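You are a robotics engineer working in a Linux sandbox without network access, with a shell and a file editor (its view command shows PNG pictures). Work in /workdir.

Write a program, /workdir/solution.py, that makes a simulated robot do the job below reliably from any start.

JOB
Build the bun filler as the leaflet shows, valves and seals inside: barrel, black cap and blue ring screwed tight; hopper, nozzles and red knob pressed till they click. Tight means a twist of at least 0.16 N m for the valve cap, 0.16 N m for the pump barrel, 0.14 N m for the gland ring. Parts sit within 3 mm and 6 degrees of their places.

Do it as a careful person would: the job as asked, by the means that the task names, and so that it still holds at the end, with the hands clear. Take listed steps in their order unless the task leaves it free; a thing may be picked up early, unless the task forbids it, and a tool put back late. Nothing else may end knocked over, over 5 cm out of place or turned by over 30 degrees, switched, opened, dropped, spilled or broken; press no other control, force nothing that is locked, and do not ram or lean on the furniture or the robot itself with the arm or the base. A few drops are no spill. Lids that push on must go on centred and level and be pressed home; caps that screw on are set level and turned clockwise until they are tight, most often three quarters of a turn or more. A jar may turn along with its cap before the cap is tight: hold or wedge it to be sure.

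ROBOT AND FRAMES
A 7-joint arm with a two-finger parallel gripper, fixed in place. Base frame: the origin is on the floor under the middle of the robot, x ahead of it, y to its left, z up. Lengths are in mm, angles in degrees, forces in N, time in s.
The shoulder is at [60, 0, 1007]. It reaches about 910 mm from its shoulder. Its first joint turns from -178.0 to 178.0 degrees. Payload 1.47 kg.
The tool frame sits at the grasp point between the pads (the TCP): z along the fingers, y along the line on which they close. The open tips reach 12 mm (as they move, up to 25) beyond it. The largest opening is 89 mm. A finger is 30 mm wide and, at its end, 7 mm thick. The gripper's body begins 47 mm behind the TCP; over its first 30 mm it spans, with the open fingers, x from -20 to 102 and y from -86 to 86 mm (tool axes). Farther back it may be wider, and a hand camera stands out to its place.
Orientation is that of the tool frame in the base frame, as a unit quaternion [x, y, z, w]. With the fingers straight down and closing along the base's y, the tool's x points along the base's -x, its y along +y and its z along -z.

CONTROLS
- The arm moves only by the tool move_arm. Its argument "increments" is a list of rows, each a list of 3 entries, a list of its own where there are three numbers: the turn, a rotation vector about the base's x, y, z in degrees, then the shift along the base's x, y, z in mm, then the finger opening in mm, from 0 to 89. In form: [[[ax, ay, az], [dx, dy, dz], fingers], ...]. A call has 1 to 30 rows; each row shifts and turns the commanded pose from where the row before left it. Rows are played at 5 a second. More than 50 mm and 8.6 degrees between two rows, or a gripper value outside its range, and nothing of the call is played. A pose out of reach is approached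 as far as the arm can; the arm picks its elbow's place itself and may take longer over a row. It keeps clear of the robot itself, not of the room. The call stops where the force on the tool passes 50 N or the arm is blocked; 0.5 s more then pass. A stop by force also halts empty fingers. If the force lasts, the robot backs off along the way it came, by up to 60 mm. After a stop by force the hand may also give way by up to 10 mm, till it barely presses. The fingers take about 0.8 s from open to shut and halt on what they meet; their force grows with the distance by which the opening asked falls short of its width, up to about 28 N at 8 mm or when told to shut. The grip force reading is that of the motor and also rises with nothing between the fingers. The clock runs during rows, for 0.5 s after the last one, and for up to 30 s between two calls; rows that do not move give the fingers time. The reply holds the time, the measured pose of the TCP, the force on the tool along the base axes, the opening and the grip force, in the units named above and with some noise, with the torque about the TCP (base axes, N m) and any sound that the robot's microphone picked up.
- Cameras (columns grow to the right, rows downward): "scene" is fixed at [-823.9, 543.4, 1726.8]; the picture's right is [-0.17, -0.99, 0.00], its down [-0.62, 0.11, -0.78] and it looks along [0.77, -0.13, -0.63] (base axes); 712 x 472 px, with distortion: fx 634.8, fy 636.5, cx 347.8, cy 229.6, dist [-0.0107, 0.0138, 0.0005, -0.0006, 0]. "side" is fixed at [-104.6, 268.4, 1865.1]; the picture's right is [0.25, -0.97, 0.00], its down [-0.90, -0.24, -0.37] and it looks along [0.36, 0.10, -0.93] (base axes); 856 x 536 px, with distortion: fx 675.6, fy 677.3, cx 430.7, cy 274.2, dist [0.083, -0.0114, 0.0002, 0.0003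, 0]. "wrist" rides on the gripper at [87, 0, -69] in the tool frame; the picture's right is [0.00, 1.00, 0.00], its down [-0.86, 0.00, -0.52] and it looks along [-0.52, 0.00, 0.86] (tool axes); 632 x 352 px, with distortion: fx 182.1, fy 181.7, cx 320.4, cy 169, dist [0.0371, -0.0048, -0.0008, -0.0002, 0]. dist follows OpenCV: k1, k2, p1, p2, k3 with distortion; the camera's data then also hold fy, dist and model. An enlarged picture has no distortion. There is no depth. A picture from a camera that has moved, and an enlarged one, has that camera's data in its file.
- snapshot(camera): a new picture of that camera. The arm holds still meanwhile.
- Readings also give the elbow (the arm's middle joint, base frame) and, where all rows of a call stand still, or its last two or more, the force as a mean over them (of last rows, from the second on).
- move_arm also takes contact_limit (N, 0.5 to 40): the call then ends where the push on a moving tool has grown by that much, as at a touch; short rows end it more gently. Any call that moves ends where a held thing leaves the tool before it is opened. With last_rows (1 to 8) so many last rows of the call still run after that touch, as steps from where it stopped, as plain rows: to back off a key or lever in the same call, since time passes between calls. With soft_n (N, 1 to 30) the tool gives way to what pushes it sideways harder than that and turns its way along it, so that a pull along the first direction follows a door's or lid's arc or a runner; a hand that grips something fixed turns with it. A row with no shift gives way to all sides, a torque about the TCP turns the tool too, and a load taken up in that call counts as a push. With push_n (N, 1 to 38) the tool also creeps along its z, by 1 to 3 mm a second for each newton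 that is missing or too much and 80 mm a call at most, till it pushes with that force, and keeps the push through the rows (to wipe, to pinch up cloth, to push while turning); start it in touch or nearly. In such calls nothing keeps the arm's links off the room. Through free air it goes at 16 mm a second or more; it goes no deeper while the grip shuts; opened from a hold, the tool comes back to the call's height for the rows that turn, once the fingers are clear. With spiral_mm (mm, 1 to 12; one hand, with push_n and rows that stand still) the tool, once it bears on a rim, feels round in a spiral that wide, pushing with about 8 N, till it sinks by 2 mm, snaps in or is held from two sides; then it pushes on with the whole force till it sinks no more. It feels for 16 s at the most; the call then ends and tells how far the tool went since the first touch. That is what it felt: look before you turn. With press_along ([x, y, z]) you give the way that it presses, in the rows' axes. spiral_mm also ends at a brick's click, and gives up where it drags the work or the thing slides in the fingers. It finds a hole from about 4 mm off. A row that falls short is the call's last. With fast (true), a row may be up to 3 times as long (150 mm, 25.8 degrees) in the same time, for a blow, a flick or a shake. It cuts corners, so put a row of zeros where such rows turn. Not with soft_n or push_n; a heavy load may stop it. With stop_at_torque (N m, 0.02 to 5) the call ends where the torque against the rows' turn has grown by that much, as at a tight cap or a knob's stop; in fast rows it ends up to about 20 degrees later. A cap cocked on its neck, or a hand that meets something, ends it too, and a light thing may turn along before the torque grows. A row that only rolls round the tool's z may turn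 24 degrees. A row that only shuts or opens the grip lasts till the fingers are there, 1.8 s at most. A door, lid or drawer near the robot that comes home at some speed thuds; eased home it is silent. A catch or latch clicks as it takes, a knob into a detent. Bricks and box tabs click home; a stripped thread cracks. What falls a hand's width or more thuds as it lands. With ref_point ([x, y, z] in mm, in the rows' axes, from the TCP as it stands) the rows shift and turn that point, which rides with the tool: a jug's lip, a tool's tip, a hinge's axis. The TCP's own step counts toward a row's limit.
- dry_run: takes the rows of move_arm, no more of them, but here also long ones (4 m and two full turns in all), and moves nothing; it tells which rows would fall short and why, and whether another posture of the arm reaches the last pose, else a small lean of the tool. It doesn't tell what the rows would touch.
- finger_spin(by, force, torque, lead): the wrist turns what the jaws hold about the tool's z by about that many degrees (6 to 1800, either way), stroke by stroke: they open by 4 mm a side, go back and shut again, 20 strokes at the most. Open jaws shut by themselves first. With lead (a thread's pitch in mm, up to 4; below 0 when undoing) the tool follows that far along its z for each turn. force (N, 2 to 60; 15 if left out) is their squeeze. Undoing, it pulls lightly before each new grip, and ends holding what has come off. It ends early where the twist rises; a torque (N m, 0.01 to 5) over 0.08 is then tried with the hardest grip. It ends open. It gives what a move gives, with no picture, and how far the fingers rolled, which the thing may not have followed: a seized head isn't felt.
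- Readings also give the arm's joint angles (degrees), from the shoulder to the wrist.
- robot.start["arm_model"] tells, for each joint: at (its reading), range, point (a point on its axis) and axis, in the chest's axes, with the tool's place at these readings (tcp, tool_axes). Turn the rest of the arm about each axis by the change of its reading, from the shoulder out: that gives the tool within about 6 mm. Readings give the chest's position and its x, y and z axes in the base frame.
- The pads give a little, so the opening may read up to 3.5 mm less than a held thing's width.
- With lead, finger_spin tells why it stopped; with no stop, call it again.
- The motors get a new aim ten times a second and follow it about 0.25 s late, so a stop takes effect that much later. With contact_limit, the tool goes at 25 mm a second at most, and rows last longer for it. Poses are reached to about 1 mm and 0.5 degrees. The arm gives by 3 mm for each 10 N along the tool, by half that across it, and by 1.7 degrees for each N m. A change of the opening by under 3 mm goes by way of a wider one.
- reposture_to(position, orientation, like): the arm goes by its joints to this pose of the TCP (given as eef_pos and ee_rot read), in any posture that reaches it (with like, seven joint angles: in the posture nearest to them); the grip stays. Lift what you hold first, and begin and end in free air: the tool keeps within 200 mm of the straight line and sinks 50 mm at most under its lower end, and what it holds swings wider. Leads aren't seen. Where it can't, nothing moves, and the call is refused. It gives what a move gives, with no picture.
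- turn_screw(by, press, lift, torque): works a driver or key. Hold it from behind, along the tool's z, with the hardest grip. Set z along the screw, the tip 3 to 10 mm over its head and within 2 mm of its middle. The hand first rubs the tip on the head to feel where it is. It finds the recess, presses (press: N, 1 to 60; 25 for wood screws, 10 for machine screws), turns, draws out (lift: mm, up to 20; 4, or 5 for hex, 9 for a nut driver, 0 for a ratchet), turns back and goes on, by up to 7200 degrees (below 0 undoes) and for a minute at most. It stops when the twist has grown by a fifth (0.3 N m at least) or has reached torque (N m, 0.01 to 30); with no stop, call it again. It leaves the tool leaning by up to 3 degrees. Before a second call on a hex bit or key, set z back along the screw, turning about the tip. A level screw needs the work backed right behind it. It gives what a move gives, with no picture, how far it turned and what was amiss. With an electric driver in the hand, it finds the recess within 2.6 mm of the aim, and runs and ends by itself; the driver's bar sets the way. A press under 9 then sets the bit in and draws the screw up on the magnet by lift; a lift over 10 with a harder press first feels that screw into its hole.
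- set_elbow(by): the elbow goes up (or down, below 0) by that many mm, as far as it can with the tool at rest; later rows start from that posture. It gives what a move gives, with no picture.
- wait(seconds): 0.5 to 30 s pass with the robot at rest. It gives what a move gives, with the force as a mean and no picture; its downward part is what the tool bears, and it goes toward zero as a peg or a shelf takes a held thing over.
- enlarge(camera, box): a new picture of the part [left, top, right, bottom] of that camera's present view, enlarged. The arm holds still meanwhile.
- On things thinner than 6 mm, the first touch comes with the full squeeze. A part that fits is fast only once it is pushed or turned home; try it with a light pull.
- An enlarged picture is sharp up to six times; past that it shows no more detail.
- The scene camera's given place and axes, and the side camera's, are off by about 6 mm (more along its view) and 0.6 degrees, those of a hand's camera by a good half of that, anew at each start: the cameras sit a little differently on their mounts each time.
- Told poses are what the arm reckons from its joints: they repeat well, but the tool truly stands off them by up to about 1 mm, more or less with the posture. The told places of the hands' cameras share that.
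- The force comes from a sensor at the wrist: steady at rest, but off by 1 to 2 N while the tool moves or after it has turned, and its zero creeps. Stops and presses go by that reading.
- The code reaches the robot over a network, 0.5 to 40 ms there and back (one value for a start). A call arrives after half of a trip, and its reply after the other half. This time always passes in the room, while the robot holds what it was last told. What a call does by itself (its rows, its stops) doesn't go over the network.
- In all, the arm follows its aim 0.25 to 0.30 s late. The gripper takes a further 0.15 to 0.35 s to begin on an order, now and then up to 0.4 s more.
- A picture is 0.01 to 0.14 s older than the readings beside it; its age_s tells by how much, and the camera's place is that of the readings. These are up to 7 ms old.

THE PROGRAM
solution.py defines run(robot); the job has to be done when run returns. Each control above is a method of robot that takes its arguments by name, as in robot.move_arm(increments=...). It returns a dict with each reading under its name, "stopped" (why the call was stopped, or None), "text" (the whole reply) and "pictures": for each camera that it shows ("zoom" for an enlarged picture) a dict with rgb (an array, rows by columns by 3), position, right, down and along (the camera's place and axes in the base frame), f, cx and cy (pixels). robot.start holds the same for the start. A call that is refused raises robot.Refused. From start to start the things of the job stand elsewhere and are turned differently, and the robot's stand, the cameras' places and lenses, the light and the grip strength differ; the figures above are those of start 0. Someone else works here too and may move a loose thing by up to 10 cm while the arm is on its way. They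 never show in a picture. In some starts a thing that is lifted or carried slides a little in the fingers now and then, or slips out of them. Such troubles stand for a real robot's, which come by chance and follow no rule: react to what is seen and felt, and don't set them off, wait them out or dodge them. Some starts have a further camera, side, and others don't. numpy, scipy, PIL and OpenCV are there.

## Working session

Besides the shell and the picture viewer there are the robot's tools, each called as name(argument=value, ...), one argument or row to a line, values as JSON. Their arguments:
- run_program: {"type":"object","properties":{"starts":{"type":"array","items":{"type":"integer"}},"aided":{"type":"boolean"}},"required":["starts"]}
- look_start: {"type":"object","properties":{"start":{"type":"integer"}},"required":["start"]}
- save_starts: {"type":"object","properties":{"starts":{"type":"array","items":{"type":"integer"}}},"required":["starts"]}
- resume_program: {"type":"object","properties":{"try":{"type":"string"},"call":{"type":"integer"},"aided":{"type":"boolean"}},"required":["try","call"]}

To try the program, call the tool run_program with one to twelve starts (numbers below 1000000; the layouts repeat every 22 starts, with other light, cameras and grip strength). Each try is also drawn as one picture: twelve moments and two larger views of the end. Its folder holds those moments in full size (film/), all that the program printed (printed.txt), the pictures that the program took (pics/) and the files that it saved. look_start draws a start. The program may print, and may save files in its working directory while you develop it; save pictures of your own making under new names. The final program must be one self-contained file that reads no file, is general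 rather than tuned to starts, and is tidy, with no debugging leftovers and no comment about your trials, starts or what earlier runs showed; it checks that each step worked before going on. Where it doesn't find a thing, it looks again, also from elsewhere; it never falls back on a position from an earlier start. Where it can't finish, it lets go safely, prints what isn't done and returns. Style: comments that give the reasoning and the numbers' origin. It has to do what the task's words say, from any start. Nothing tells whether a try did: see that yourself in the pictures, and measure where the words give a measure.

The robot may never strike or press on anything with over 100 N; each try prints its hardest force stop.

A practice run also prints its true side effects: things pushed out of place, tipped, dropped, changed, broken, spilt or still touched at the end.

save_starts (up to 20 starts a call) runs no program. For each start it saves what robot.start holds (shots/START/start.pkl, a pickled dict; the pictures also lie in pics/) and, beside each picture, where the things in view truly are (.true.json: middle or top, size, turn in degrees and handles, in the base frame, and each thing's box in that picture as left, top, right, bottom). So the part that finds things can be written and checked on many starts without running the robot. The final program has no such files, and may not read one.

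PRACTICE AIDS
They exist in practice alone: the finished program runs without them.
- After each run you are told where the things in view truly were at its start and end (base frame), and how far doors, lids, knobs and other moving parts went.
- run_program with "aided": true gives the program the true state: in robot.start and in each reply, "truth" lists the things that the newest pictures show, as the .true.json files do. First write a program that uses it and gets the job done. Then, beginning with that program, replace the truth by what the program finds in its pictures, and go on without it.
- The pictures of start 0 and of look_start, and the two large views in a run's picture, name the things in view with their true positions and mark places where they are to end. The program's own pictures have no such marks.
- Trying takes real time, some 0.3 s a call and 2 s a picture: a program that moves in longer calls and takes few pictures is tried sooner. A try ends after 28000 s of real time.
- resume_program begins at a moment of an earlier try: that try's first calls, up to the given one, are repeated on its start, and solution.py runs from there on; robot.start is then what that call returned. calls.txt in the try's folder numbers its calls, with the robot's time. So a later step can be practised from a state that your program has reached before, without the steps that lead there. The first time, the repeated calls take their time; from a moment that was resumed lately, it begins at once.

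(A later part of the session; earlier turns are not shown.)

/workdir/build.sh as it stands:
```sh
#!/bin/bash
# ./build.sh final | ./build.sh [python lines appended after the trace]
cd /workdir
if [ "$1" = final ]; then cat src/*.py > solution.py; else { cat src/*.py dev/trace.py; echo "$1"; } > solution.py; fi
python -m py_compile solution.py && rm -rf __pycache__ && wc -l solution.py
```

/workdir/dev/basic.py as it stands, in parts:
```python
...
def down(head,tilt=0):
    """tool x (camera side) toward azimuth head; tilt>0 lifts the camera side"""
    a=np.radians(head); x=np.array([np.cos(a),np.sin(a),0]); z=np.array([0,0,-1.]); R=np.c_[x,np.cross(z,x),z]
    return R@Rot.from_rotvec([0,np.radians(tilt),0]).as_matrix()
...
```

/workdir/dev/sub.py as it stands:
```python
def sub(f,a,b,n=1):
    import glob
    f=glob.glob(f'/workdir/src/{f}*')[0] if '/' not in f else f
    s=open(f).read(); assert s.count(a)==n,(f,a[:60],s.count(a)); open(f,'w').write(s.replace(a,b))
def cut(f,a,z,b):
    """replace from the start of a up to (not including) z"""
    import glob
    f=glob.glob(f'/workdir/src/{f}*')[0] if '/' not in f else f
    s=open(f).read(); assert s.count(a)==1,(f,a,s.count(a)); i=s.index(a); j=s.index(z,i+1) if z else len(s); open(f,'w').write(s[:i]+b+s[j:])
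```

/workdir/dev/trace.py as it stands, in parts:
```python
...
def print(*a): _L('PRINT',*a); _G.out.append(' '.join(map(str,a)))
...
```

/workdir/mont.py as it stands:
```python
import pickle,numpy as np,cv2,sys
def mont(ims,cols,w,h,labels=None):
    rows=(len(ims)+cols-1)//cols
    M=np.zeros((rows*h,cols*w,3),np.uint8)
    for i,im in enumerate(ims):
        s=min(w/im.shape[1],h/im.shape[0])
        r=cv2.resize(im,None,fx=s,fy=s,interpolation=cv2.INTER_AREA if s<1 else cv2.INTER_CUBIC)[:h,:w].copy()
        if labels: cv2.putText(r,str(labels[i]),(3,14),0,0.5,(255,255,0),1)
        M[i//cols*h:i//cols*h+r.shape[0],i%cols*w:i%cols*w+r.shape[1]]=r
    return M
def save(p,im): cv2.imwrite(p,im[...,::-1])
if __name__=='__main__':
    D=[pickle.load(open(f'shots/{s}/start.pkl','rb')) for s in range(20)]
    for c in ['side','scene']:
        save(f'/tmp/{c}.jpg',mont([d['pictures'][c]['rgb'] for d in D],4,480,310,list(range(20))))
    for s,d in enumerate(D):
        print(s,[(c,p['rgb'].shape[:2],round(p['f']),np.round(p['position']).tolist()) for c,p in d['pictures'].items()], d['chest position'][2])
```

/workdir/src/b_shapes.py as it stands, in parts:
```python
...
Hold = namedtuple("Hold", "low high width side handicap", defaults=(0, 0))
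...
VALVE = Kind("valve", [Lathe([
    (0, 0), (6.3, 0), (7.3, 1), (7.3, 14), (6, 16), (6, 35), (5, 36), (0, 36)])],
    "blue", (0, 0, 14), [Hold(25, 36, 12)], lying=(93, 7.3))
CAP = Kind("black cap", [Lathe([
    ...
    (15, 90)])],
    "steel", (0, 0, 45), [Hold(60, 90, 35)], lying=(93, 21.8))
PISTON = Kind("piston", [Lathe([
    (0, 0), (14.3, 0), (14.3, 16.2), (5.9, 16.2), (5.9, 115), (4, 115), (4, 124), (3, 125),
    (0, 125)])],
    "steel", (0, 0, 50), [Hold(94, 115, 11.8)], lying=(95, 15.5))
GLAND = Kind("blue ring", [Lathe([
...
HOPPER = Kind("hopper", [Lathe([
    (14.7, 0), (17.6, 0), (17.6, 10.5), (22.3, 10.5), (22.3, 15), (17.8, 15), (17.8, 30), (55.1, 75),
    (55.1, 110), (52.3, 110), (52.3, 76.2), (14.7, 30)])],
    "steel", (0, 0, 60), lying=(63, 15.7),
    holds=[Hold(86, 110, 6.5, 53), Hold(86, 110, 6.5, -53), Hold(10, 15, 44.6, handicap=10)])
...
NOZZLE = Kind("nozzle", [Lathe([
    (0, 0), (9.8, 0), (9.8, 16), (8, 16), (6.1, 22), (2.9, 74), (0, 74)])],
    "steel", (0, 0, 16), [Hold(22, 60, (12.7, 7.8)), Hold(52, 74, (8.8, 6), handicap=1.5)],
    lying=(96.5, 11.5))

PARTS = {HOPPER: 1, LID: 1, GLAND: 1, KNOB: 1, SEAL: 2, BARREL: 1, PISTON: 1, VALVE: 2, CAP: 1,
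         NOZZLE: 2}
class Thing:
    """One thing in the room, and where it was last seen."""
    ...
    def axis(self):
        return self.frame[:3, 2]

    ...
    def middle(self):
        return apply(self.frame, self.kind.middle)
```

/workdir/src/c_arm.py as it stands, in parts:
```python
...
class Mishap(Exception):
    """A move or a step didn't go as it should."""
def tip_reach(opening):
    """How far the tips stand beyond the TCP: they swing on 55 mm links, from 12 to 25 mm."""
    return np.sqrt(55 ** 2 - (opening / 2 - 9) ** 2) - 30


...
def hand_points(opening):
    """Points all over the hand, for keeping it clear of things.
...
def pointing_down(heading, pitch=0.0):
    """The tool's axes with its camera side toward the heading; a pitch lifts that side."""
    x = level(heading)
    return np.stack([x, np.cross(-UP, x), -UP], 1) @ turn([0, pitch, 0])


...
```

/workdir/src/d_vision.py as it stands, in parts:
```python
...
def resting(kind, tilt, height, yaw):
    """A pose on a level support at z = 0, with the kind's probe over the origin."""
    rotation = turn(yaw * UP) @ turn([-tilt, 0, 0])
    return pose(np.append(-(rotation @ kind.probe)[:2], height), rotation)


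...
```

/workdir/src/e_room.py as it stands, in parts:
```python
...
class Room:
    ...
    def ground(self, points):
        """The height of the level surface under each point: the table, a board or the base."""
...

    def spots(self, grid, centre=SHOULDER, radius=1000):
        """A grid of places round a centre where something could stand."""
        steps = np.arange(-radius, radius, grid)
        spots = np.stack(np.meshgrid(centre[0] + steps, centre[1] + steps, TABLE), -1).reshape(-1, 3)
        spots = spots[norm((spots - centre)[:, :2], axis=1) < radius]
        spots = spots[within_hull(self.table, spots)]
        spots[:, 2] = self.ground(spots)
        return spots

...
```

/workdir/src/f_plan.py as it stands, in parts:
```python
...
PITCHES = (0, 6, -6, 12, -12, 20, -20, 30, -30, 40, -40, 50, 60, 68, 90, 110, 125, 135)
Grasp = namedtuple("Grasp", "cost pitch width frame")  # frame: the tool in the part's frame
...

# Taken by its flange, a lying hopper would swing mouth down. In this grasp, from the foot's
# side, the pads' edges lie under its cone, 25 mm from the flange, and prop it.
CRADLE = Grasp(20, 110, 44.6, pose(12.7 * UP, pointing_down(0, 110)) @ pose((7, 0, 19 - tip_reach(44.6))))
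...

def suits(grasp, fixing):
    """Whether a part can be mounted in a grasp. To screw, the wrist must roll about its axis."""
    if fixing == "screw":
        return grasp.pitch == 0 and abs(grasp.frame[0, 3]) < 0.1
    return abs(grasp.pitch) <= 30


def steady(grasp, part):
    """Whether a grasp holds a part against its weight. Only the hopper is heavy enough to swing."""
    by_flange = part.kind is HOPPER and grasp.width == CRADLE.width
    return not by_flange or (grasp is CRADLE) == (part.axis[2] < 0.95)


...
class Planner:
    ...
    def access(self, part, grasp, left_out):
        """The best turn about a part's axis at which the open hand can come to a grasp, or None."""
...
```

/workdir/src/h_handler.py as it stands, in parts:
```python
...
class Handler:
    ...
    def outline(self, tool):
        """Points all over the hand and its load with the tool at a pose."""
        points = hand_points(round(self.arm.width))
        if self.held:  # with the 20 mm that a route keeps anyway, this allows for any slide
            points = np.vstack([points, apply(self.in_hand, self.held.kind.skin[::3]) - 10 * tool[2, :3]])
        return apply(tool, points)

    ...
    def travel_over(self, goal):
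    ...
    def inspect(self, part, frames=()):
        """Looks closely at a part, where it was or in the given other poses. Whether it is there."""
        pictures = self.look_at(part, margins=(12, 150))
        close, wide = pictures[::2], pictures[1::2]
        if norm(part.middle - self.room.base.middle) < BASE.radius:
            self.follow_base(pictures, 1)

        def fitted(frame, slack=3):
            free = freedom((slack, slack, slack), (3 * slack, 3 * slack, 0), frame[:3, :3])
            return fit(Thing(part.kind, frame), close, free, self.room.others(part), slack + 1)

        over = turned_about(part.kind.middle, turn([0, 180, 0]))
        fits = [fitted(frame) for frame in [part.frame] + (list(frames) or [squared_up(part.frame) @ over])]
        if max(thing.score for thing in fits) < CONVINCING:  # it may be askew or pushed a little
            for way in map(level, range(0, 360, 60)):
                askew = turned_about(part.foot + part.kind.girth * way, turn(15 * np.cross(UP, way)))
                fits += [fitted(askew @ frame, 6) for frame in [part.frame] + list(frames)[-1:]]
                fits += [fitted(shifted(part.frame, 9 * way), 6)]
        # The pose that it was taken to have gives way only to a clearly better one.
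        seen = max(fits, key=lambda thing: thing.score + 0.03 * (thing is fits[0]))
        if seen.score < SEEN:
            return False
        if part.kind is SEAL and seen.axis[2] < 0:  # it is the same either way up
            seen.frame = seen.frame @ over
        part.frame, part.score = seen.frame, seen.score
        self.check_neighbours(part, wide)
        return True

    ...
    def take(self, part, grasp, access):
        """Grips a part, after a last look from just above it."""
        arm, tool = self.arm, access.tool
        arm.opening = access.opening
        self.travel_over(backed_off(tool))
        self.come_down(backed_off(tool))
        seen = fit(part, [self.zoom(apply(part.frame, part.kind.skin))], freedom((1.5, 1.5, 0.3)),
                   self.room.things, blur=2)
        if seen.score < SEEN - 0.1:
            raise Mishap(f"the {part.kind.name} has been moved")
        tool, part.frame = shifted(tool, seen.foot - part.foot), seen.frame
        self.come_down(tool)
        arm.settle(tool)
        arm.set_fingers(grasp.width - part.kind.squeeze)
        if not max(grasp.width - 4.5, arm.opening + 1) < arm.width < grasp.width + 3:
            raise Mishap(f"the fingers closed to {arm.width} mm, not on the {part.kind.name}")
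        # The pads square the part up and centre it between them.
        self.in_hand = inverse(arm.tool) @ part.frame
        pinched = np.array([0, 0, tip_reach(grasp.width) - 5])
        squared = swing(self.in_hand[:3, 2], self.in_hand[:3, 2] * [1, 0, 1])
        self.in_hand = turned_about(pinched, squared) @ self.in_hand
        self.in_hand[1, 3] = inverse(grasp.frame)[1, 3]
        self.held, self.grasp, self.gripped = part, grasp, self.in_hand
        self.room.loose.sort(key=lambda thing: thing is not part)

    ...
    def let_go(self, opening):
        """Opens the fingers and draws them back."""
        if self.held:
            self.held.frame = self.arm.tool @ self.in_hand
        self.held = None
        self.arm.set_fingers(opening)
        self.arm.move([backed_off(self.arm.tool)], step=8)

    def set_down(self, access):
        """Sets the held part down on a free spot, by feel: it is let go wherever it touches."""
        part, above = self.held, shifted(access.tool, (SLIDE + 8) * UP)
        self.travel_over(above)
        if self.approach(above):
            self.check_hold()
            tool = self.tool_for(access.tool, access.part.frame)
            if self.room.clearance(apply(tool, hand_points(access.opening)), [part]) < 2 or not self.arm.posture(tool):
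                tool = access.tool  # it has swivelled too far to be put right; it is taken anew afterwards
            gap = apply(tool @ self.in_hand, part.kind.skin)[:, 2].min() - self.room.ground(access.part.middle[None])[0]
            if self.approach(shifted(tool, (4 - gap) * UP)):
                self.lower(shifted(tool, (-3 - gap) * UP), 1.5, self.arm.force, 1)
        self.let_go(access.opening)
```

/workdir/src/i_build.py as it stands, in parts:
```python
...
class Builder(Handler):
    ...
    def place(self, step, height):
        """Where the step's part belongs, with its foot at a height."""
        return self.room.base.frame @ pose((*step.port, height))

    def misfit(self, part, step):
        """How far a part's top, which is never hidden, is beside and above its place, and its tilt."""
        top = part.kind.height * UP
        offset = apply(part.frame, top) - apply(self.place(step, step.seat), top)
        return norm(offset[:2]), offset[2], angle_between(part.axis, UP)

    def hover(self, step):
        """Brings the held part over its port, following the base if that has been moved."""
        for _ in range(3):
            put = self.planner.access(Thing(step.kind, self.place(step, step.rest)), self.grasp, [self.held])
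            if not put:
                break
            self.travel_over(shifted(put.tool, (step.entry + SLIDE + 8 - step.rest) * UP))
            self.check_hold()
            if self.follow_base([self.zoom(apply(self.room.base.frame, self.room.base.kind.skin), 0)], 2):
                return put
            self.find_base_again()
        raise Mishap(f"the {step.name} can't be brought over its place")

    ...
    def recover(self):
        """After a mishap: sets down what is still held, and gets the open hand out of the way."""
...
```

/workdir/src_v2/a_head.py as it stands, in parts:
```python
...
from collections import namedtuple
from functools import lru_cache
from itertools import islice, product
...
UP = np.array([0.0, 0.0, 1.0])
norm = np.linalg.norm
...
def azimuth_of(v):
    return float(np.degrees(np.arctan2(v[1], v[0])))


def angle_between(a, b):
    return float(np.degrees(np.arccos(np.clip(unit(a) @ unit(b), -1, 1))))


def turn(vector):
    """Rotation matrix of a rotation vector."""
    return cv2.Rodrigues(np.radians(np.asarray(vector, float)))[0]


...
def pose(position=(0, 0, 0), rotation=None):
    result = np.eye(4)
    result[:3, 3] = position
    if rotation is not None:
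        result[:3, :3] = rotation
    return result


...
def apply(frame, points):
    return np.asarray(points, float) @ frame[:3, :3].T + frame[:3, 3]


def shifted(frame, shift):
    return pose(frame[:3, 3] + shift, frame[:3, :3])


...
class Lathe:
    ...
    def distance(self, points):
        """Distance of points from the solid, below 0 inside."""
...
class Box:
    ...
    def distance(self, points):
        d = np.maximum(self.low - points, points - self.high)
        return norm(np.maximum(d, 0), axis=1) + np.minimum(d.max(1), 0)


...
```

```bash
cd /workdir && cat > /tmp/e.py <<'E'
exec(open('dev/sub.py').read())
cut('f_','# Taken by its flange','def suits','''# Taken by its flange, a lying hopper would swing mouth down. In these grasps, from the foot's
# side, the pads' edges also bear on its cone, 23 mm from the flange, and prop it.
FLANGE = 44.6
CRADLES = [Grasp(20 + k, pitch, FLANGE,
                 pose(12.7 * UP, pointing_down(0, pitch)) @ pose((8, 0, past - tip_reach(FLANGE))))
           for k, (pitch, past) in enumerate(((105, 14), (100, 10), (95, 7.5)))]


@lru_cache(maxsize=None)
def grasps(kind):
    """The ways to hold a part with the fingers closing square to its axis, the firmest first."""
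    ways = CRADLES * (kind is HOPPER)
    lying = resting(kind, *(kind.lying or (90, kind.girth)), 0) @ pose(rotation=turn(90 * UP))
    for pitch, (low, high, widths, side, handicap) in product(PITCHES, kind.holds):
        heights, widths = np.linspace(low, high, 30), np.linspace(*np.broadcast_to(widths, 2), 30)
        rotation, options = pointing_down(0, pitch), []
        corners = np.array([[-16, 0, 0], [16, 0, 0]]) @ rotation.T
        onward, centred = np.copysign(1, pitch), abs(corners[0, 0])
        # A grasp is set by how far down the part the tips' corners reach and how far past its
        # axis. The ground limits the first where the part stands, the second where it lies.
        for bottom in np.unique([-4, 1, low / 2, low, low + 3, (low + high) / 2]):
            at_axis = np.array([-onward * centred, side, bottom - corners[:, 2].min()])
            deepest = apply(lying, at_axis + corners)[:, 2].min() - 1.7 if pitch >= 30 else 0
            for past in np.unique([min(deepest, 7), min(deepest, 12), 7, 12, 20, 30, centred, 1.6 * centred]):
                tips = at_axis + [onward * past, 0, 0]
                x, _, z = ((np.outer(heights, UP) + [0, side, 0] - tips) @ rotation).T
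                held = (abs(x) < 15) & (z < 0.01) & (z > -35)
                firmness = min(held.mean() * (high - low) / min(high - low, 18), 1)
                if past < 4 or firmness < 0.45 or bottom < low and abs(pitch) < 20:
                    continue
                width = widths[held].max()
                frame = pose(tips, rotation) @ pose((0, 0, -tip_reach(width)))
                hand = apply(frame, hand_points(round(width + 2.4)))
                if kind.solids[0].distance(hand[kind.bounds.distance(hand) < 1]).min(initial=1) > 0.6:
                    cost = (handicap + abs(pitch) / 10 + 4 * (1 - firmness) + abs(x[held].mean()) / 12
                            + abs(bottom - low) / 30)
                    marks = [cost, -bottom, min(past - deepest, 1)]
                    options.append((marks, Grasp(cost, pitch, width, frame)))
        kept = []  # a grasp is of no use if another is as good in all three respects
        for marks, grasp in sorted(options, key=lambda option: option[0]):
            if not any(np.all(np.less_equal(other, marks)) for other in kept):
                kept.append(marks)
                ways.append(grasp)
    return sorted(ways, key=lambda grasp: grasp.cost)


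''')
sub('f_','''    by_flange = part.kind is HOPPER and grasp.width == CRADLE.width
    return not by_flange or (grasp is CRADLE) == (part.axis[2] < 0.95)''','''    cradled = any(grasp is cradle for cradle in CRADLES)
    return grasp.width != FLANGE or cradled == (part.axis[2] < 0.95)''')
sub('b_','lying=(93, 7.3)','lying=(93.6, 8.2)')
sub('b_','lying=(93, 21.8)','lying=(93.2, 22.4)')
sub('b_','lying=(63, 15.7)','lying=(63, 14.5)')
sub('b_','lying=(96.5, 11.5)','lying=(97, 11.4)')
sub('e_','''    def spots(self,''','''    def bed(self, part):
        """If a part lies about flat, takes its tilt and height from the ground, which is surer."""
        if part.kind.lying:
            flat = Thing(part.kind, resting(part.kind, *part.kind.lying, azimuth_of(part.axis) - 90))
            flat.frame = shifted(flat.frame, [*(part.middle - flat.middle)[:2], *self.ground(part.middle[None])])
            if angle_between(flat.axis, part.axis) < 3 and norm(flat.middle - part.middle) < 3:
                part.frame = flat.frame

    def spots(self,''')
sub('h_','''        part.frame, part.score = seen.frame, seen.score
        self.check_neighbours''','''        part.frame, part.score = seen.frame, seen.score
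        self.room.bed(part)
        self.check_neighbours''')
sub('h_','''            raise Mishap(f"the fingers closed to {arm.width} mm, not on the {part.kind.name}")''','''            self.let_go(access.opening)
            raise Mishap(f"the fingers didn't close on the {part.kind.name}")''')
sub('i_','''        """How far a part's top, which is never hidden, is beside and above its place, and its tilt."""
        top = part.kind.height * UP
        offset = apply(part.frame, top) - apply(self.place(step, step.seat), top)
        return norm(offset[:2]), offset[2], angle_between(part.axis, UP)''','''        """How far a part is beside and above its place, by its upper half, and its tilt."""
        upper = np.outer([0.5, 1], part.kind.height * UP)  # the foot is often hidden
        offsets = apply(part.frame, upper) - apply(self.place(step, step.seat), upper)
        return norm(offsets[:, :2], axis=1).min(), offsets[1, 2], angle_between(part.axis, UP)''')
E
python /tmp/e.py; cat > /tmp/t.py <<'E'
exec(open('/workdir/dev/off.py').read())
for k in PARTS:
    t=time.time(); G=grasps(k); print(k.name,len(G),round(time.time()-t,1),end='; ')
    if k in (NOZZLE,VALVE,PISTON):
      print(); lying = resting(k, *k.lying, 0) @ pose(rotation=turn(90 * UP))
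      for g in G:
        tips=apply(g.frame,np.array([[-16,0,tip_reach(g.width)],[16,0,tip_reach(g.width)]]))
        h=apply(lying@g.frame,hand_points(round(g.width)))[:,2].min()
        if h>2: print('  ',g.pitch,round(g.cost,1),round(g.width,1),tips[:,[0,2]].round(1).tolist(),round(h,1))
E
python /tmp/t.py
```

```text
hopper 76 0.8; lid 53 0.3; blue ring 148 0.1; red knob 140 0.2; seal 125 0.1; barrel 108 0.2; piston 58 0.2; 
   110 12.2 11.8 [[5.6, 94.0], [-5.3, 124.1]] 4.1
   110 12.3 11.8 [[5.5, 97.0], [-5.5, 127.1]] 4.0
   110 12.3 11.8 [[5.3, 97.0], [-5.6, 127.1]] 4.1
   110 12.3 11.8 [[5.5, 94.0], [-5.5, 124.1]] 4.3
   110 13.6 11.8 [[5.5, 104.5], [-5.5, 134.6]] 3.4
   110 13.7 11.8 [[4.7, 104.5], [-6.3, 134.6]] 4.1
   125 15.3 11.8 [[5.3, 97.0], [-13.0, 123.2]] 3.9
   125 15.9 11.8 [[4.7, 104.5], [-13.7, 130.7]] 3.9
   135 16.7 11.8 [[5.3, 97.0], [-17.3, 119.6]] 3.6
valve 59 0.1; 
   60 10.0 12.0 [[-11.3, 1.0], [4.7, 28.7]] 3.8
   68 10.3 12.0 [[-7.4, 1.0], [4.6, 30.7]] 4.0
   110 11.7 12.0 [[5.5, 25.0], [-5.5, 55.1]] 3.6
   110 11.8 12.0 [[4.9, 25.0], [-6.0, 55.1]] 4.1
   110 12.8 12.0 [[5.5, 28.0], [-5.5, 58.1]] 3.4
   110 12.9 12.0 [[4.7, 28.0], [-6.2, 58.1]] 4.1
   110 13.9 12.0 [[5.5, 30.5], [-5.5, 60.6]] 3.2
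   110 13.9 12.0 [[4.6, 30.5], [-6.4, 60.6]] 4.1
   125 14.5 12.0 [[4.7, 28.0], [-13.6, 54.2]] 3.8
   125 15.0 12.0 [[4.6, 30.5], [-13.8, 56.7]] 3.8
   135 15.8 12.0 [[4.7, 28.0], [-17.9, 50.6]] 3.6
   135 16.0 12.0 [[4.6, 30.5], [-18.0, 53.1]] 3.6
black cap 128 0.2; nozzle 112 0.4; 
   60 9.0 11.5 [[-11.0, 11.0], [5.0, 38.7]] 3.7
   68 9.4 11.7 [[-7.2, 11.0], [4.7, 40.7]] 3.9
   110 11.5 12.4 [[7.0, 25.0], [-3.9, 55.1]] 3.9
   110 11.6 12.4 [[6.7, 25.0], [-4.3, 55.1]] 4.2
   110 12.2 12.7 [[5.5, 22.0], [-5.5, 52.1]] 5.7
   110 12.4 12.4 [[5.5, 25.0], [-5.5, 55.1]] 5.4
   110 12.9 10.3 [[5.5, 41.0], [-5.5, 71.1]] 3.4
   110 13.5 10.2 [[4.7, 41.0], [-6.2, 71.1]] 4.2
   125 16.1 10.5 [[4.7, 41.0], [-13.7, 67.2]] 3.9
   135 17.2 10.7 [[4.7, 41.0], [-17.9, 63.6]] 3.7
```

```bash
cd /workdir && cat > /tmp/t2.py <<'E'
exec(open('/workdir/dev/off.py').read())
for kind in (NOZZLE,VALVE):
  lying = resting(kind, *kind.lying, 0) @ pose(rotation=turn(90 * UP))
  low,high,W,side,_=kind.holds[0]
  for pitch in (40,50):
    heights, widths = np.linspace(low, high, 30), np.linspace(*np.broadcast_to(W, 2), 30)
    rotation=pointing_down(0,pitch); corners = np.array([[-16, 0, 0], [16, 0, 0]]) @ rotation.T; centred=abs(corners[0,0])
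    for bottom in (1,low/2):
        at_axis = np.array([-centred, side, bottom - corners[:, 2].min()]); deepest = apply(lying, at_axis + corners)[:, 2].min() - 1.7
        tips=at_axis+[deepest,0,0]; x, _, z = ((np.outer(heights, UP) + [0, side, 0] - tips) @ rotation).T
        held = (abs(x) < 15) & (z < 0.01) & (z > -35); width=widths[held].max() if held.any() else 12
        frame = pose(tips, rotation) @ pose((0, 0, -tip_reach(width))); hand = apply(frame, hand_points(round(width + 2.4)))
        print(kind.name,pitch,bottom,round(deepest,1),held.mean()*(high-low),kind.solids[0].distance(hand).min(),apply(lying@frame,hand_points(round(width)))[:,2].min())
E
python /tmp/t2.py
```

```text
nozzle 40 1 7.1 6.333333333333333 -0.5567635021213935 -27.260931162427347
nozzle 40 11.0 5.9 10.133333333333333 1.4182236162214845 -27.279460884100637
nozzle 50 1 6.6 7.6000000000000005 0.197627286774253 -4.930480490183484
nozzle 50 11.0 5.4 8.866666666666667 1.57181462467176 -4.9578397538082655
valve 40 1 5.1 1.4666666666666666 1.0002188209535303 -19.785858199696385
valve 40 12.5 4.4 6.6 1.0010653983882518 -19.787283081288738
valve 50 1 4.9 3.3 1.0030856541613202 2.6912204828010324
valve 50 12.5 4.2 4.033333333333333 1.3238002656591001 2.6897956012086794
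```

```bash
cd /workdir && cat > /tmp/e.py <<'E'
exec(open('dev/sub.py').read())
sub('f_','''            deepest = apply(lying, at_axis + corners)[:, 2].min() - 1.7 if pitch >= 30 else 0
''','''            deepest = (apply(lying, at_axis + corners)[:, 2].min() - 1.7) * (abs(pitch) >= 30)
''')
sub('f_','''    lying = resting(kind, *(kind.lying or (90, kind.girth)), 0) @ pose(rotation=turn(90 * UP))
''','')
sub('f_','''        # A grasp is set by''','''        lying = resting(kind, *(kind.lying or (90, kind.girth)), 0) @ pose(rotation=turn(90 * onward * UP))
        # A grasp is set by''')
sub('b_','[Hold(94, 115, 11.8)]','[Hold(94, 115, 11.8), Hold(25, 60, 11.8, handicap=4)]')
sub('i_','''        if self.held:
            self.recover()
        self.travel_over(from_polar''','''        for _ in range(3):
            with suppress(Mishap):
                if self.held:
                    self.recover()
        self.travel_over(from_polar''')
sub('a_','from functools','from contextlib import suppress\nfrom functools')
E
python /tmp/e.py; python /tmp/t.py | grep -v " 1[123][05] "; (python dev/test_plan.py 44 57 59 54 55 > /tmp/a.txt &  python dev/test_plan.py 56 50 47 49 62; wait; cat /tmp/a.txt)
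```

```text
   60 10.5 11.8 [[-6.8, 25.0], [9.2, 52.7]] 3.8
   60 10.6 11.8 [[-7.1, 28.0], [8.9, 55.7]] 3.8
   60 10.8 11.8 [[-8.0, 28.0], [8.0, 55.7]] 4.7
   60 11.0 11.8 [[-8.0, 25.0], [8.0, 52.7]] 5.0
   68 11.0 11.8 [[-2.4, 25.0], [9.6, 54.7]] 3.4
   50 11.0 11.8 [[-13.6, 25.0], [7.0, 49.5]] 2.0
   68 11.1 11.8 [[-3.0, 25.0], [9.0, 54.7]] 4.0
   68 11.1 11.8 [[-2.4, 28.0], [9.6, 57.7]] 3.1
   68 11.3 11.8 [[-3.2, 28.0], [8.8, 57.7]] 4.0
   60 11.3 11.8 [[-9.0, 25.0], [7.0, 52.7]] 6.0
   68 11.3 11.8 [[-5.0, 25.0], [7.0, 54.7]] 6.0
   68 11.4 11.8 [[-5.0, 28.0], [7.0, 57.7]] 5.7
   50 11.7 11.8 [[-13.6, 12.5], [7.0, 37.0]] 3.1
   60 11.7 11.8 [[-9.0, 28.0], [7.0, 55.7]] 5.7
   68 11.9 11.8 [[-6.0, 28.0], [6.0, 57.7]] 6.7
   68 12.1 11.8 [[-6.0, 25.0], [6.0, 54.7]] 7.0
   90 13.0 11.8 [[7.0, 25.0], [7.0, 57.0]] 6.0
   90 13.1 11.8 [[7.0, 28.0], [7.0, 60.0]] 5.8
   90 14.5 11.8 [[7.0, 42.5], [7.0, 74.5]] 4.5
valve 61 0.1; 
   60 10.0 12.0 [[-11.3, 1.0], [4.7, 28.7]] 3.8
   68 10.3 12.0 [[-7.4, 1.0], [4.6, 30.7]] 4.0
black cap 144 0.2; nozzle 117 0.4; 
   60 9.0 11.5 [[-11.0, 11.0], [5.0, 38.7]] 3.7
   68 9.4 11.7 [[-7.2, 11.0], [4.7, 40.7]] 3.9
12 barrel aside p90(50>-107 c10.6) aside p60(-104>-92 c8.6) p0(0>-0 c0.1) 12s | hopper aside p105(31>-84 c22.8) p20(-74>6 c5.7) 5s | nozzle p-6(-0>10 c1.7) 11s 33
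6 valve p12(-0>-0 c2.9) 1s | cap aside p60(34>-102 c8.9) p0(0>0 c0.0) 6s | ring aside p30(0>30 c5.4) p0(-0>0 c0.2) 10s | hopper aside p50(65>-44 c9.8) p0(5>-6 c0.1) 2s | nozzle p-6(0>-30 c1.8) 11s | nozzle p6(-20>10 c1.3) 5s 36
3 valve p6(0>0 c1.7) 1s | cap aside p30(-8>-31 c5.6) p0(0>-0 c0.0) 7s | seal p6(0>-0 c2.1) 1s | piston p6(0>0 c0.9) 0s | knob p6(0>0 c1.4) 0s | lid p12(0>-0 c2.1) 1s | nozzle p0(0>0 c2.2) 15s 27
5 cap aside p6(-0>0 c1.1) p0(-0>-0 c0.0) 1s | hopper p20(27>-5 c5.2) 1s | lid p6(38>-0 c1.5) 0s | nozzle p-6(-0>-80 c2.1) 13s 21
18 knob p30(15>-0 c4.3) 2s | hopper p20(16>-5 c5.0) 1s | nozzle p0(0>30 c2.4) 17s 25
0 ring aside p-6(36>0 c2.2) p0(-0>-0 c0.2) 1s | knob p6(40>-0 c1.7) 0s | nozzle p0(0>10 c3.1) 19s | nozzle aside p60(-42>112 c10.5) p0(-0>0 c0.3) 4s 30
13 hopper p20(-4>-6 c5.3) 1s | nozzle p-6(30>-40 c2.1) 12s | nozzle aside p110(-162>-108 c15.6) aside p-40(73>-58 c8.8) p0(-0>-40 c0.3) 54s 69
15 nozzle aside p68(-49>112 c11.1) p0(-0>20 c2.3) 25s 30
10 valve aside p60(-45>-109 c11.4) aside p-40(73>-58 c8.8) p0(-0>0 c0.3) 9s | nozzle p-20(-60>0 c2.5) 4s 17
11 barrel aside p125(5>-78 c16.1) aside p50(-73>51 c7.5) p0(0>0 c0.0) 23s | nozzle p0(-0>30 c2.4) 18s 47
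```

```bash
cd /workdir && python - <<'E'
exec(open('dev/sub.py').read())
sub('f_','np.unique([-4, 1, low / 2','np.unique([-4, 1, 2.2, low / 2')
E
python dev/test_plan.py 54; ./build.sh "MAXREAL=6000"
```

```text
10 valve aside p60(-45>112 c11.5) p0(-0>0 c0.3) 2s | nozzle p-20(-60>0 c2.5) 4s 12
1952 solution.py
```

run_program(
  starts=[66,79,81,76,78,80,75,85],
  aided=true,
)

```text
start 66: the program ran to its end; ended at 1315 s after 928 calls; force stops 0; side effects: none; picture: runs/019_start66/film.png
truly, at the start (base frame, mm): bun filler base middle [334.0, 444.0, 776.0], turned -57.0 degrees; poppet valve middle [625.0, 156.0, 766.0], turned 89.0 degrees; sealing ring middle [-4.0, 577.0, 758.0], turned -49.0 degrees; poppet valve middle [387.0, 76.0, 758.0], turned -146.0 degrees; sealing ring middle [48.0, 516.0, 758.0], turned -49.0 degrees; pump piston middle [594.0, 242.0, 810.0], turned -43.0 degrees; hopper lid middle [127.0, 570.0, 764.0], turned -49.0 degrees; filling nozzle middle [579.0, -26.0, 747.0], turned 26.0 degrees; filling nozzle middle [270.0, 198.0, 777.0], turned -51.0 degrees; valve cap middle [611.0, 104.0, 763.0], turned 12.0 degrees; pump barrel middle [255.0, 265.0, 785.0], turned -64.0 degrees; gland ring middle [460.0, 67.0, 754.0], turned 33.0 degrees; plunger knob middle [648.0, 436.0, 753.0], turned 159.0 degrees; custard hopper middle [-53.0, 708.0, 795.0], turned 56.0 degrees; grey fittings board middle [532.0, 190.0, 749.0], turned -43.0 degrees
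truly, at the end (base frame, mm): bun filler base middle [334.0, 444.0, 776.0], turned -57.0 degrees; poppet valve middle [395.0, 382.0, 796.0], turned 125.0 degrees; sealing ring middle [359.0, 437.0, 781.0], turned -140.0 degrees; poppet valve middle [313.0, 509.0, 796.0], turned -97.0 degrees; sealing ring middle [312.0, 509.0, 799.0], turned -105.0 degrees; hopper lid middle [312.0, 508.0, 921.0], turned -70.0 degrees; filling nozzle middle [321.0, 396.0, 809.0], turned -32.0 degrees; filling nozzle middle [353.0, 350.0, 808.0], turned -45.0 degrees; valve cap middle [395.0, 381.0, 807.0], turned 52.0 degrees; pump barrel middle [359.0, 437.0, 829.0], turned -62.0 degrees; gland ring middle [359.0, 437.0, 872.0], turned 56.0 degrees; plunger knob middle [359.0, 437.0, 913.0], turned 138.0 degrees; custard hopper middle [312.0, 509.0, 857.0], turned 9.0 degrees; bun filler leaflet middle [437.0, 636.0, 873.0], turned -45.0 degrees; grey parts board middle [88.0, 623.0, 749.0], turned -49.0 degrees
4 lines; The bun filler is built.

start 79: the program ran to its end; ended at 1221 s after 835 calls; force stops 0; side effects: none; picture: runs/019_start79/film.png
truly, at the start (base frame, mm): bun filler base middle [408.0, 446.0, 776.0], turned 53.0 degrees; poppet valve middle [653.0, 100.0, 758.0], turned 119.0 degrees; sealing ring middle [99.0, 619.0, 758.0], turned -32.0 degrees; poppet valve middle [578.0, 463.0, 766.0], turned -121.0 degrees; sealing ring middle [167.0, 576.0, 758.0], turned -32.0 degrees; pump piston middle [631.0, 341.0, 810.0], turned -45.0 degrees; hopper lid middle [272.0, 682.0, 764.0], turned -36.0 degrees; filling nozzle middle [379.0, 210.0, 746.0], turned -42.0 degrees; filling nozzle middle [673.0, 302.0, 785.0], turned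 -67.0 degrees; valve cap middle [541.0, 93.0, 755.0], turned -36.0 degrees; pump barrel middle [653.0, 220.0, 793.0], turned -166.0 degrees; gland ring middle [576.0, 295.0, 756.0], turned -48.0 degrees; plunger knob middle [580.0, 154.0, 760.0], turned -110.0 degrees; custard hopper middle [110.0, 766.0, 803.0], turned -69.0 degrees; grey parts board middle [173.0, 690.0, 749.0], turned -32.0 degrees
truly, at the end (base frame, mm): bun filler base middle [408.0, 446.0, 776.0], turned 53.0 degrees; poppet valve middle [355.0, 404.0, 796.0], turned 160.0 degrees; sealing ring middle [406.0, 473.0, 781.0], turned -29.0 degrees; poppet valve middle [446.0, 526.0, 796.0], turned -109.0 degrees; sealing ring middle [355.0, 403.0, 799.0], turned -38.0 degrees; pump piston middle [407.0, 473.0, 846.0], turned -22.0 degrees; hopper lid middle [354.0, 403.0, 921.0], turned -55.0 degrees; filling nozzle middle [490.0, 495.0, 807.0], turned -140.0 degrees; filling nozzle middle [458.0, 451.0, 808.0], turned -96.0 degrees; valve cap middle [446.0, 525.0, 807.0], turned -33.0 degrees; pump barrel middle [407.0, 473.0, 829.0], turned -133.0 degrees; gland ring middle [407.0, 473.0, 872.0], turned -34.0 degrees; plunger knob middle [407.0, 473.0, 913.0], turned -73.0 degrees; custard hopper middle [355.0, 404.0, 857.0], turned -101.0 degrees; grey fittings board middle [567.0, 291.0, 749.0], turned -45.0 degrees
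2 lines; The bun filler is built.

start 81: the program ran to its end; ended at 537 s after 413 calls; force stops 0; side effects: none; picture: runs/019_start81/film.png
truly, at the start (base frame, mm): bun filler base middle [371.0, 434.0, 776.0], turned -54.0 degrees; poppet valve middle [232.0, 388.0, 758.0], turned 117.0 degrees; sealing ring middle [47.0, 583.0, 758.0], turned -52.0 degrees; poppet valve middle [459.0, 233.0, 766.0], turned -22.0 degrees; sealing ring middle [96.0, 519.0, 758.0], turned -52.0 degrees; pump piston middle [631.0, 270.0, 810.0], turned -45.0 degrees; hopper lid middle [193.0, 601.0, 764.0], turned -99.0 degrees; filling nozzle middle [589.0, 111.0, 785.0], turned 130.0 degrees; filling nozzle middle [672.0, 60.0, 747.0], turned -153.0 degrees; valve cap middle [488.0, 511.0, 755.0], turned 9.0 degrees; pump barrel middle [393.0, 176.0, 785.0], turned -118.0 degrees; gland ring middle [579.0, 207.0, 756.0], turned 8.0 degrees; plunger knob middle [593.0, 422.0, 753.0], turned -51.0 degrees; custard hopper middle [-12.0, 665.0, 803.0], turned 121.0 degrees; grey parts board middle [141.0, 624.0, 749.0], turned -52.0 degrees
truly, at the end (base frame, mm): bun filler base middle [371.0, 434.0, 776.0], turned -54.0 degrees; poppet valve middle [345.0, 497.0, 796.0], turned 117.0 degrees; sealing ring middle [47.0, 583.0, 758.0], turned -52.0 degrees; poppet valve middle [436.0, 375.0, 796.0], turned -7.0 degrees; sealing ring middle [344.0, 497.0, 799.0], turned -74.0 degrees; pump piston middle [631.0, 270.0, 810.0], turned -45.0 degrees; hopper lid middle [193.0, 601.0, 764.0], turned -99.0 degrees; filling nozzle middle [589.0, 111.0, 785.0], turned 130.0 degrees; filling nozzle middle [672.0, 60.0, 747.0], turned -153.0 degrees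; valve cap middle [435.0, 374.0, 807.0], turned -22.0 degrees; pump barrel middle [393.0, 176.0, 785.0], turned -118.0 degrees; gland ring middle [579.0, 207.0, 756.0], turned 8.0 degrees; plunger knob middle [593.0, 422.0, 753.0], turned -51.0 degrees; custard hopper middle [-12.0, 665.0, 803.0], turned 121.0 degrees; grey parts board middle [141.0, 624.0, 749.0], turned -52.0 degrees
13 lines; Not done: barrel seal, barrel, piston, blue ring, red knob, hopper, lid, first nozzle, second nozzle.

start 76: the program ran to its end; ended at 1123 s after 809 calls; force stops 0; side effects: none; picture: runs/019_start76/film.png
truly, at the start (base frame, mm): bun filler base middle [349.0, 464.0, 776.0], turned 144.0 degrees; poppet valve middle [622.0, 97.0, 747.0], turned 52.0 degrees; sealing ring middle [40.0, 575.0, 758.0], turned -44.0 degrees; poppet valve middle [500.0, 487.0, 758.0], turned -96.0 degrees; sealing ring middle [97.0, 519.0, 758.0], turned -44.0 degrees; pump piston middle [595.0, 305.0, 810.0], turned -45.0 degrees; hopper lid middle [171.0, 580.0, 764.0], turned -44.0 degrees; filling nozzle middle [470.0, 363.0, 785.0], turned -108.0 degrees; filling nozzle middle [377.0, 251.0, 785.0], turned 20.0 degrees; valve cap middle [294.0, 339.0, 755.0], turned 12.0 degrees; pump barrel middle [212.0, 364.0, 785.0], turned -115.0 degrees; gland ring middle [512.0, 45.0, 748.0], turned -5.0 degrees; plunger knob middle [700.0, 194.0, 753.0], turned -59.0 degrees; custard hopper middle [92.0, 729.0, 803.0], turned -160.0 degrees; grey fittings board middle [532.0, 256.0, 749.0], turned -45.0 degrees
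truly, at the end (base frame, mm): bun filler base middle [349.0, 465.0, 776.0], turned 144.0 degrees; poppet valve middle [269.0, 501.0, 796.0], turned -82.0 degrees; sealing ring middle [322.0, 463.0, 781.0], turned -84.0 degrees; poppet valve middle [392.0, 412.0, 796.0], turned -94.0 degrees; sealing ring middle [392.0, 413.0, 799.0], turned -68.0 degrees; pump piston middle [323.0, 463.0, 846.0], turned -14.0 degrees; hopper lid middle [391.0, 412.0, 921.0], turned -72.0 degrees; filling nozzle middle [297.0, 547.0, 807.0], turned -24.0 degrees; filling nozzle middle [342.0, 513.0, 808.0], turned 57.0 degrees; valve cap middle [269.0, 501.0, 807.0], turned 22.0 degrees; pump barrel middle [323.0, 462.0, 829.0], turned -123.0 degrees; gland ring middle [323.0, 462.0, 872.0], turned 24.0 degrees; plunger knob middle [323.0, 463.0, 913.0], turned 26.0 degrees; custard hopper middle [392.0, 412.0, 857.0], turned -166.0 degrees; grey fittings board middle [532.0, 256.0, 749.0], turned -45.0 degrees; bun filler leaflet middle [527.0, 700.0, 873.0], turned -51.0 degrees
3 lines; The bun filler is built.

start 78: the program ran to its end; ended at 1795 s after 1200 calls; force stops 0; side effects: none; picture: runs/019_start78/film.png
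truly, at the start (base frame, mm): bun filler base middle [381.0, 385.0, 776.0], turned 140.0 degrees; poppet valve middle [694.0, 117.0, 766.0], turned -80.0 degrees; sealing ring middle [71.0, 560.0, 758.0], turned -41.0 degrees; poppet valve middle [340.0, 260.0, 758.0], turned -114.0 degrees; sealing ring middle [131.0, 507.0, 758.0], turned -41.0 degrees; pump piston middle [666.0, 235.0, 810.0], turned -45.0 degrees; hopper lid middle [216.0, 623.0, 764.0], turned -23.0 degrees; filling nozzle middle [716.0, 150.0, 785.0], turned 125.0 degrees; filling nozzle middle [600.0, 303.0, 785.0], turned 55.0 degrees; valve cap middle [625.0, 120.0, 763.0], turned 1.0 degrees; pump barrel middle [581.0, 440.0, 760.0], turned 4.0 degrees; gland ring middle [681.0, -21.0, 748.0], turned 129.0 degrees; plunger knob middle [515.0, 70.0, 757.0], turned 102.0 degrees; custard hopper middle [58.0, 774.0, 780.0], turned 119.0 degrees; grey fittings board middle [602.0, 185.0, 749.0], turned -45.0 degrees
truly, at the end (base frame, mm): bun filler base middle [381.0, 385.0, 776.0], turned 140.0 degrees; poppet valve middle [305.0, 428.0, 796.0], turned -40.0 degrees; sealing ring middle [354.0, 385.0, 781.0], turned -108.0 degrees; poppet valve middle [421.0, 329.0, 796.0], turned -114.0 degrees; sealing ring middle [420.0, 330.0, 799.0], turned -125.0 degrees; pump piston middle [354.0, 385.0, 846.0], turned -14.0 degrees; hopper lid middle [419.0, 328.0, 921.0], turned -59.0 degrees; filling nozzle middle [378.0, 435.0, 811.0], turned 177.0 degrees; filling nozzle middle [600.0, 303.0, 785.0], turned 55.0 degrees; valve cap middle [304.0, 428.0, 807.0], turned 55.0 degrees; pump barrel middle [354.0, 385.0, 829.0], turned -142.0 degrees; gland ring middle [354.0, 385.0, 872.0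], turned -173.0 degrees; plunger knob middle [354.0, 385.0, 913.0], turned -74.0 degrees; custard hopper middle [420.0, 329.0, 857.0], turned -126.0 degrees; bun filler leaflet middle [655.0, 584.0, 873.0], turned -46.0 degrees; grey parts board middle [156.0, 618.0, 749.0], turned -41.0 degrees
2 lines; Not done: first nozzle, second nozzle.

start 80: the program ran to its end; ended at 509 s after 379 calls; force stops 0; side effects: none; picture: runs/019_start80/film.png
truly, at the start (base frame, mm): bun filler base middle [407.0, 562.0, 776.0], turned 121.0 degrees; poppet valve middle [457.0, 189.0, 758.0], turned -165.0 degrees; sealing ring middle [69.0, 648.0, 758.0], turned -45.0 degrees; poppet valve middle [669.0, 110.0, 758.0], turned -138.0 degrees; sealing ring middle [125.0, 592.0, 758.0], turned -45.0 degrees; pump piston middle [631.0, 341.0, 810.0], turned -45.0 degrees; hopper lid middle [200.0, 651.0, 764.0], turned -45.0 degrees; filling nozzle middle [673.0, 253.0, 785.0], turned 103.0 degrees; filling nozzle middle [409.0, 288.0, 785.0], turned -117.0 degrees; valve cap middle [550.0, 394.0, 763.0], turned 137.0 degrees; pump barrel middle [282.0, 442.0, 785.0], turned -164.0 degrees; gland ring middle [603.0, 455.0, 754.0], turned -50.0 degrees; plunger knob middle [516.0, 268.0, 760.0], turned -164.0 degrees; custard hopper middle [111.0, 752.0, 803.0], turned 130.0 degrees
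truly, at the end (base frame, mm): bun filler base middle [407.0, 562.0, 776.0], turned 121.0 degrees; poppet valve middle [348.0, 627.0, 796.0], turned -125.0 degrees; sealing ring middle [69.0, 648.0, 758.0], turned -45.0 degrees; poppet valve middle [427.0, 497.0, 796.0], turned -92.0 degrees; sealing ring middle [125.0, 592.0, 758.0], turned -45.0 degrees; pump piston middle [631.0, 341.0, 810.0], turned -45.0 degrees; hopper lid middle [200.0, 651.0, 764.0], turned -45.0 degrees; filling nozzle middle [673.0, 253.0, 785.0], turned 103.0 degrees; filling nozzle middle [409.0, 288.0, 785.0], turned -117.0 degrees; valve cap middle [348.0, 627.0, 807.0], turned 163.0 degrees; pump barrel middle [282.0, 442.0, 785.0], turned -164.0 degrees; gland ring middle [603.0, 455.0, 754.0], turned -50.0 degrees; plunger knob middle [516.0, 268.0, 760.0], turned -164.0 degrees; custard hopper middle [111.0, 752.0, 803.0], turned 130.0 degrees; grey parts board middle [157.0, 701.0, 749.0], turned -45.0 degrees
13 lines; Not done: hopper seal, barrel seal, barrel, piston, blue ring, red knob, hopper, lid, first nozzle, second nozzle.

start 75: the program ran to its end; ended at 1233 s after 870 calls; force stops 0; side effects: none; picture: runs/019_start75/film.png
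truly, at the start (base frame, mm): bun filler base middle [405.0, 397.0, 776.0], turned -45.0 degrees; poppet valve middle [613.0, -26.0, 758.0], turned -147.0 degrees; sealing ring middle [70.0, 542.0, 758.0], turned -39.0 degrees; poppet valve middle [455.0, 477.0, 758.0], turned -179.0 degrees; sealing ring middle [132.0, 491.0, 758.0], turned -39.0 degrees; pump piston middle [666.0, 235.0, 810.0], turned -45.0 degrees; hopper lid middle [194.0, 405.0, 761.0], turned 139.0 degrees; filling nozzle middle [679.0, 185.0, 785.0], turned -124.0 degrees; filling nozzle middle [506.0, 41.0, 777.0], turned 100.0 degrees; valve cap middle [559.0, 381.0, 755.0], turned -11.0 degrees; pump barrel middle [557.0, 254.0, 793.0], turned 26.0 degrees; gland ring middle [449.0, 129.0, 753.0], turned 65.0 degrees; plunger knob middle [747.0, 13.0, 753.0], turned -157.0 degrees; custard hopper middle [158.0, 640.0, 803.0], turned 137.0 degrees; grey parts board middle [153.0, 603.0, 749.0], turned -39.0 degrees
truly, at the end (base frame, mm): bun filler base middle [405.0, 397.0, 776.0], turned -45.0 degrees; poppet valve middle [478.0, 349.0, 796.0], turned -105.0 degrees; sealing ring middle [370.0, 456.0, 799.0], turned -76.0 degrees; poppet valve middle [370.0, 456.0, 796.0], turned -178.0 degrees; sealing ring middle [431.0, 395.0, 781.0], turned -118.0 degrees; pump piston middle [431.0, 395.0, 846.0], turned -19.0 degrees; hopper lid middle [370.0, 455.0, 921.0], turned 138.0 degrees; filling nozzle middle [402.0, 346.0, 807.0], turned -66.0 degrees; filling nozzle middle [442.0, 307.0, 807.0], turned 163.0 degrees; valve cap middle [477.0, 348.0, 807.0], turned 22.0 degrees; pump barrel middle [431.0, 395.0, 829.0], turned 46.0 degrees; gland ring middle [431.0, 395.0, 872.0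], turned 68.0 degrees; plunger knob middle [431.0, 395.0, 913.0], turned -111.0 degrees; custard hopper middle [370.0, 456.0, 857.0], turned 121.0 degrees; grey fittings board middle [603.0, 185.0, 749.0], turned -45.0 degrees; bun filler leaflet middle [618.0, 535.0, 873.0], turned -45.0 degrees
6 lines; The bun filler is built.

start 85: the program ran to its end; ended at 1189 s after 885 calls; force stops 0; side effects: none; picture: runs/019_start85/film.png
truly, at the start (base frame, mm): bun filler base middle [469.0, 395.0, 776.0], turned -48.0 degrees; poppet valve middle [629.0, 368.0, 758.0], turned 131.0 degrees; sealing ring middle [168.0, 511.0, 758.0], turned -45.0 degrees; poppet valve middle [516.0, 177.0, 766.0], turned 101.0 degrees; sealing ring middle [224.0, 455.0, 758.0], turned -45.0 degrees; pump piston middle [724.0, 206.0, 810.0], turned -43.0 degrees; hopper lid middle [299.0, 514.0, 764.0], turned -45.0 degrees; filling nozzle middle [553.0, 1.0, 777.0], turned 35.0 degrees; filling nozzle middle [630.0, 177.0, 785.0], turned -111.0 degrees; valve cap middle [710.0, -71.0, 755.0], turned 21.0 degrees; pump barrel middle [769.0, 149.0, 793.0], turned 153.0 degrees; gland ring middle [758.0, 64.0, 755.0], turned -160.0 degrees; plunger knob middle [383.0, 242.0, 753.0], turned -81.0 degrees; custard hopper middle [207.0, 691.0, 803.0], turned 164.0 degrees; grey fittings board middle [662.0, 155.0, 749.0], turned -43.0 degrees
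truly, at the end (base frame, mm): bun filler base middle [469.0, 395.0, 776.0], turned -48.0 degrees; poppet valve middle [539.0, 342.0, 796.0], turned 163.0 degrees; sealing ring middle [436.0, 455.0, 799.0], turned -72.0 degrees; poppet valve middle [438.0, 455.0, 796.0], turned 127.0 degrees; sealing ring middle [495.0, 392.0, 781.0], turned -71.0 degrees; pump piston middle [495.0, 391.0, 846.0], turned -19.0 degrees; hopper lid middle [437.0, 454.0, 921.0], turned -60.0 degrees; filling nozzle middle [502.0, 304.0, 808.0], turned 99.0 degrees; filling nozzle middle [465.0, 344.0, 807.0], turned -57.0 degrees; valve cap middle [539.0, 342.0, 807.0], turned 62.0 degrees; pump barrel middle [495.0, 391.0, 829.0], turned 175.0 degrees; gland ring middle [495.0, 391.0, 872.0], turned -114.0 degrees; plunger knob middle [495.0, 391.0, 913.0], turned -76.0 degrees; custard hopper middle [437.0, 455.0, 857.0], turned 136.0 degrees; grey fittings board middle [662.0, 155.0, 749.0], turned -43.0 degrees
2 lines; The bun filler is built.
```

```bash
cd /workdir; ./S 019 14
```

```text
## 019_start66 done 13 928 calls 1315.5s END real 1930 cpu 180 rss 426
   115 The inlet valve stopped 4 mm short. | 476 aside p-6 | 507 At the blue ring: the blue ring has been moved. | 515 The blue ring isn't where it was; looking for it. | 720 !! heard: pop | 720 > press False | 759 aside p60
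## 019_start75 done 13 870 calls 1233.4s END real 1773 cpu 136 rss 421
   448 aside p-6 | 523 > screw False | 527 DRY | 535 At the blue ring: the arm has no way to where it should go. | 537 DRY | 545 At the blue ring: the arm has no way to where it should go. | 547 DRY | 555 At the blue ring: the arm has no way to where it should go. | 557 DRY | 565 At the blue ring: the arm has no way to where it should go. | 567 DRY | 575 At the blue ring: the arm has no way to where it should go. | 577 DRY
## 019_start76 done 13 809 calls 1123.4s END real 1624 cpu 125 rss 391
   134 aside p60 | 217 At the black cap: the black cap has been moved. | 225 The black cap isn't where it was; looking for it.
## 019_start78 done 11 1200 calls 1795.4s END real 2690 cpu 339 rss 384
   318 aside p90 | 349 aside p60 | 621 aside p95 | 704 The lid isn't where it was; looking for it. | 825 > resists_pull True | 1200 Not done: first nozzle,second nozzle.
## 019_start79 done 13 835 calls 1221.2s END real 1747 cpu 177 rss 349
   284 At the barrel seal: the seal slipped out. | 730 aside p110 | 757 aside p-40
## 019_start80 done 3 379 calls 508.6s END real 734 cpu 80 rss 348
   244 At the hopper seal: the seal has been moved. | 379 Not done: hopper seal,barrel seal,barrel,piston,blue ring,red knob,hopper,lid,first nozzle,second nozzle.
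## 019_start81 done 4 413 calls 537.2s END real 793 cpu 100 rss 388
   278 At the barrel seal: the seal has been moved. | 413 Not done: barrel seal,barrel,piston,blue ring,red knob,hopper,lid,first nozzle,second nozzle.
## 019_start85 done 13 885 calls 1189.5s END real 1692 cpu 139 rss 399
   317 aside p6 | 327 !! heard: thud stopped in row 23: the held thing left the tool; the co | 337 The barrel isn't where it was; looking for it. | 477 aside p12
```

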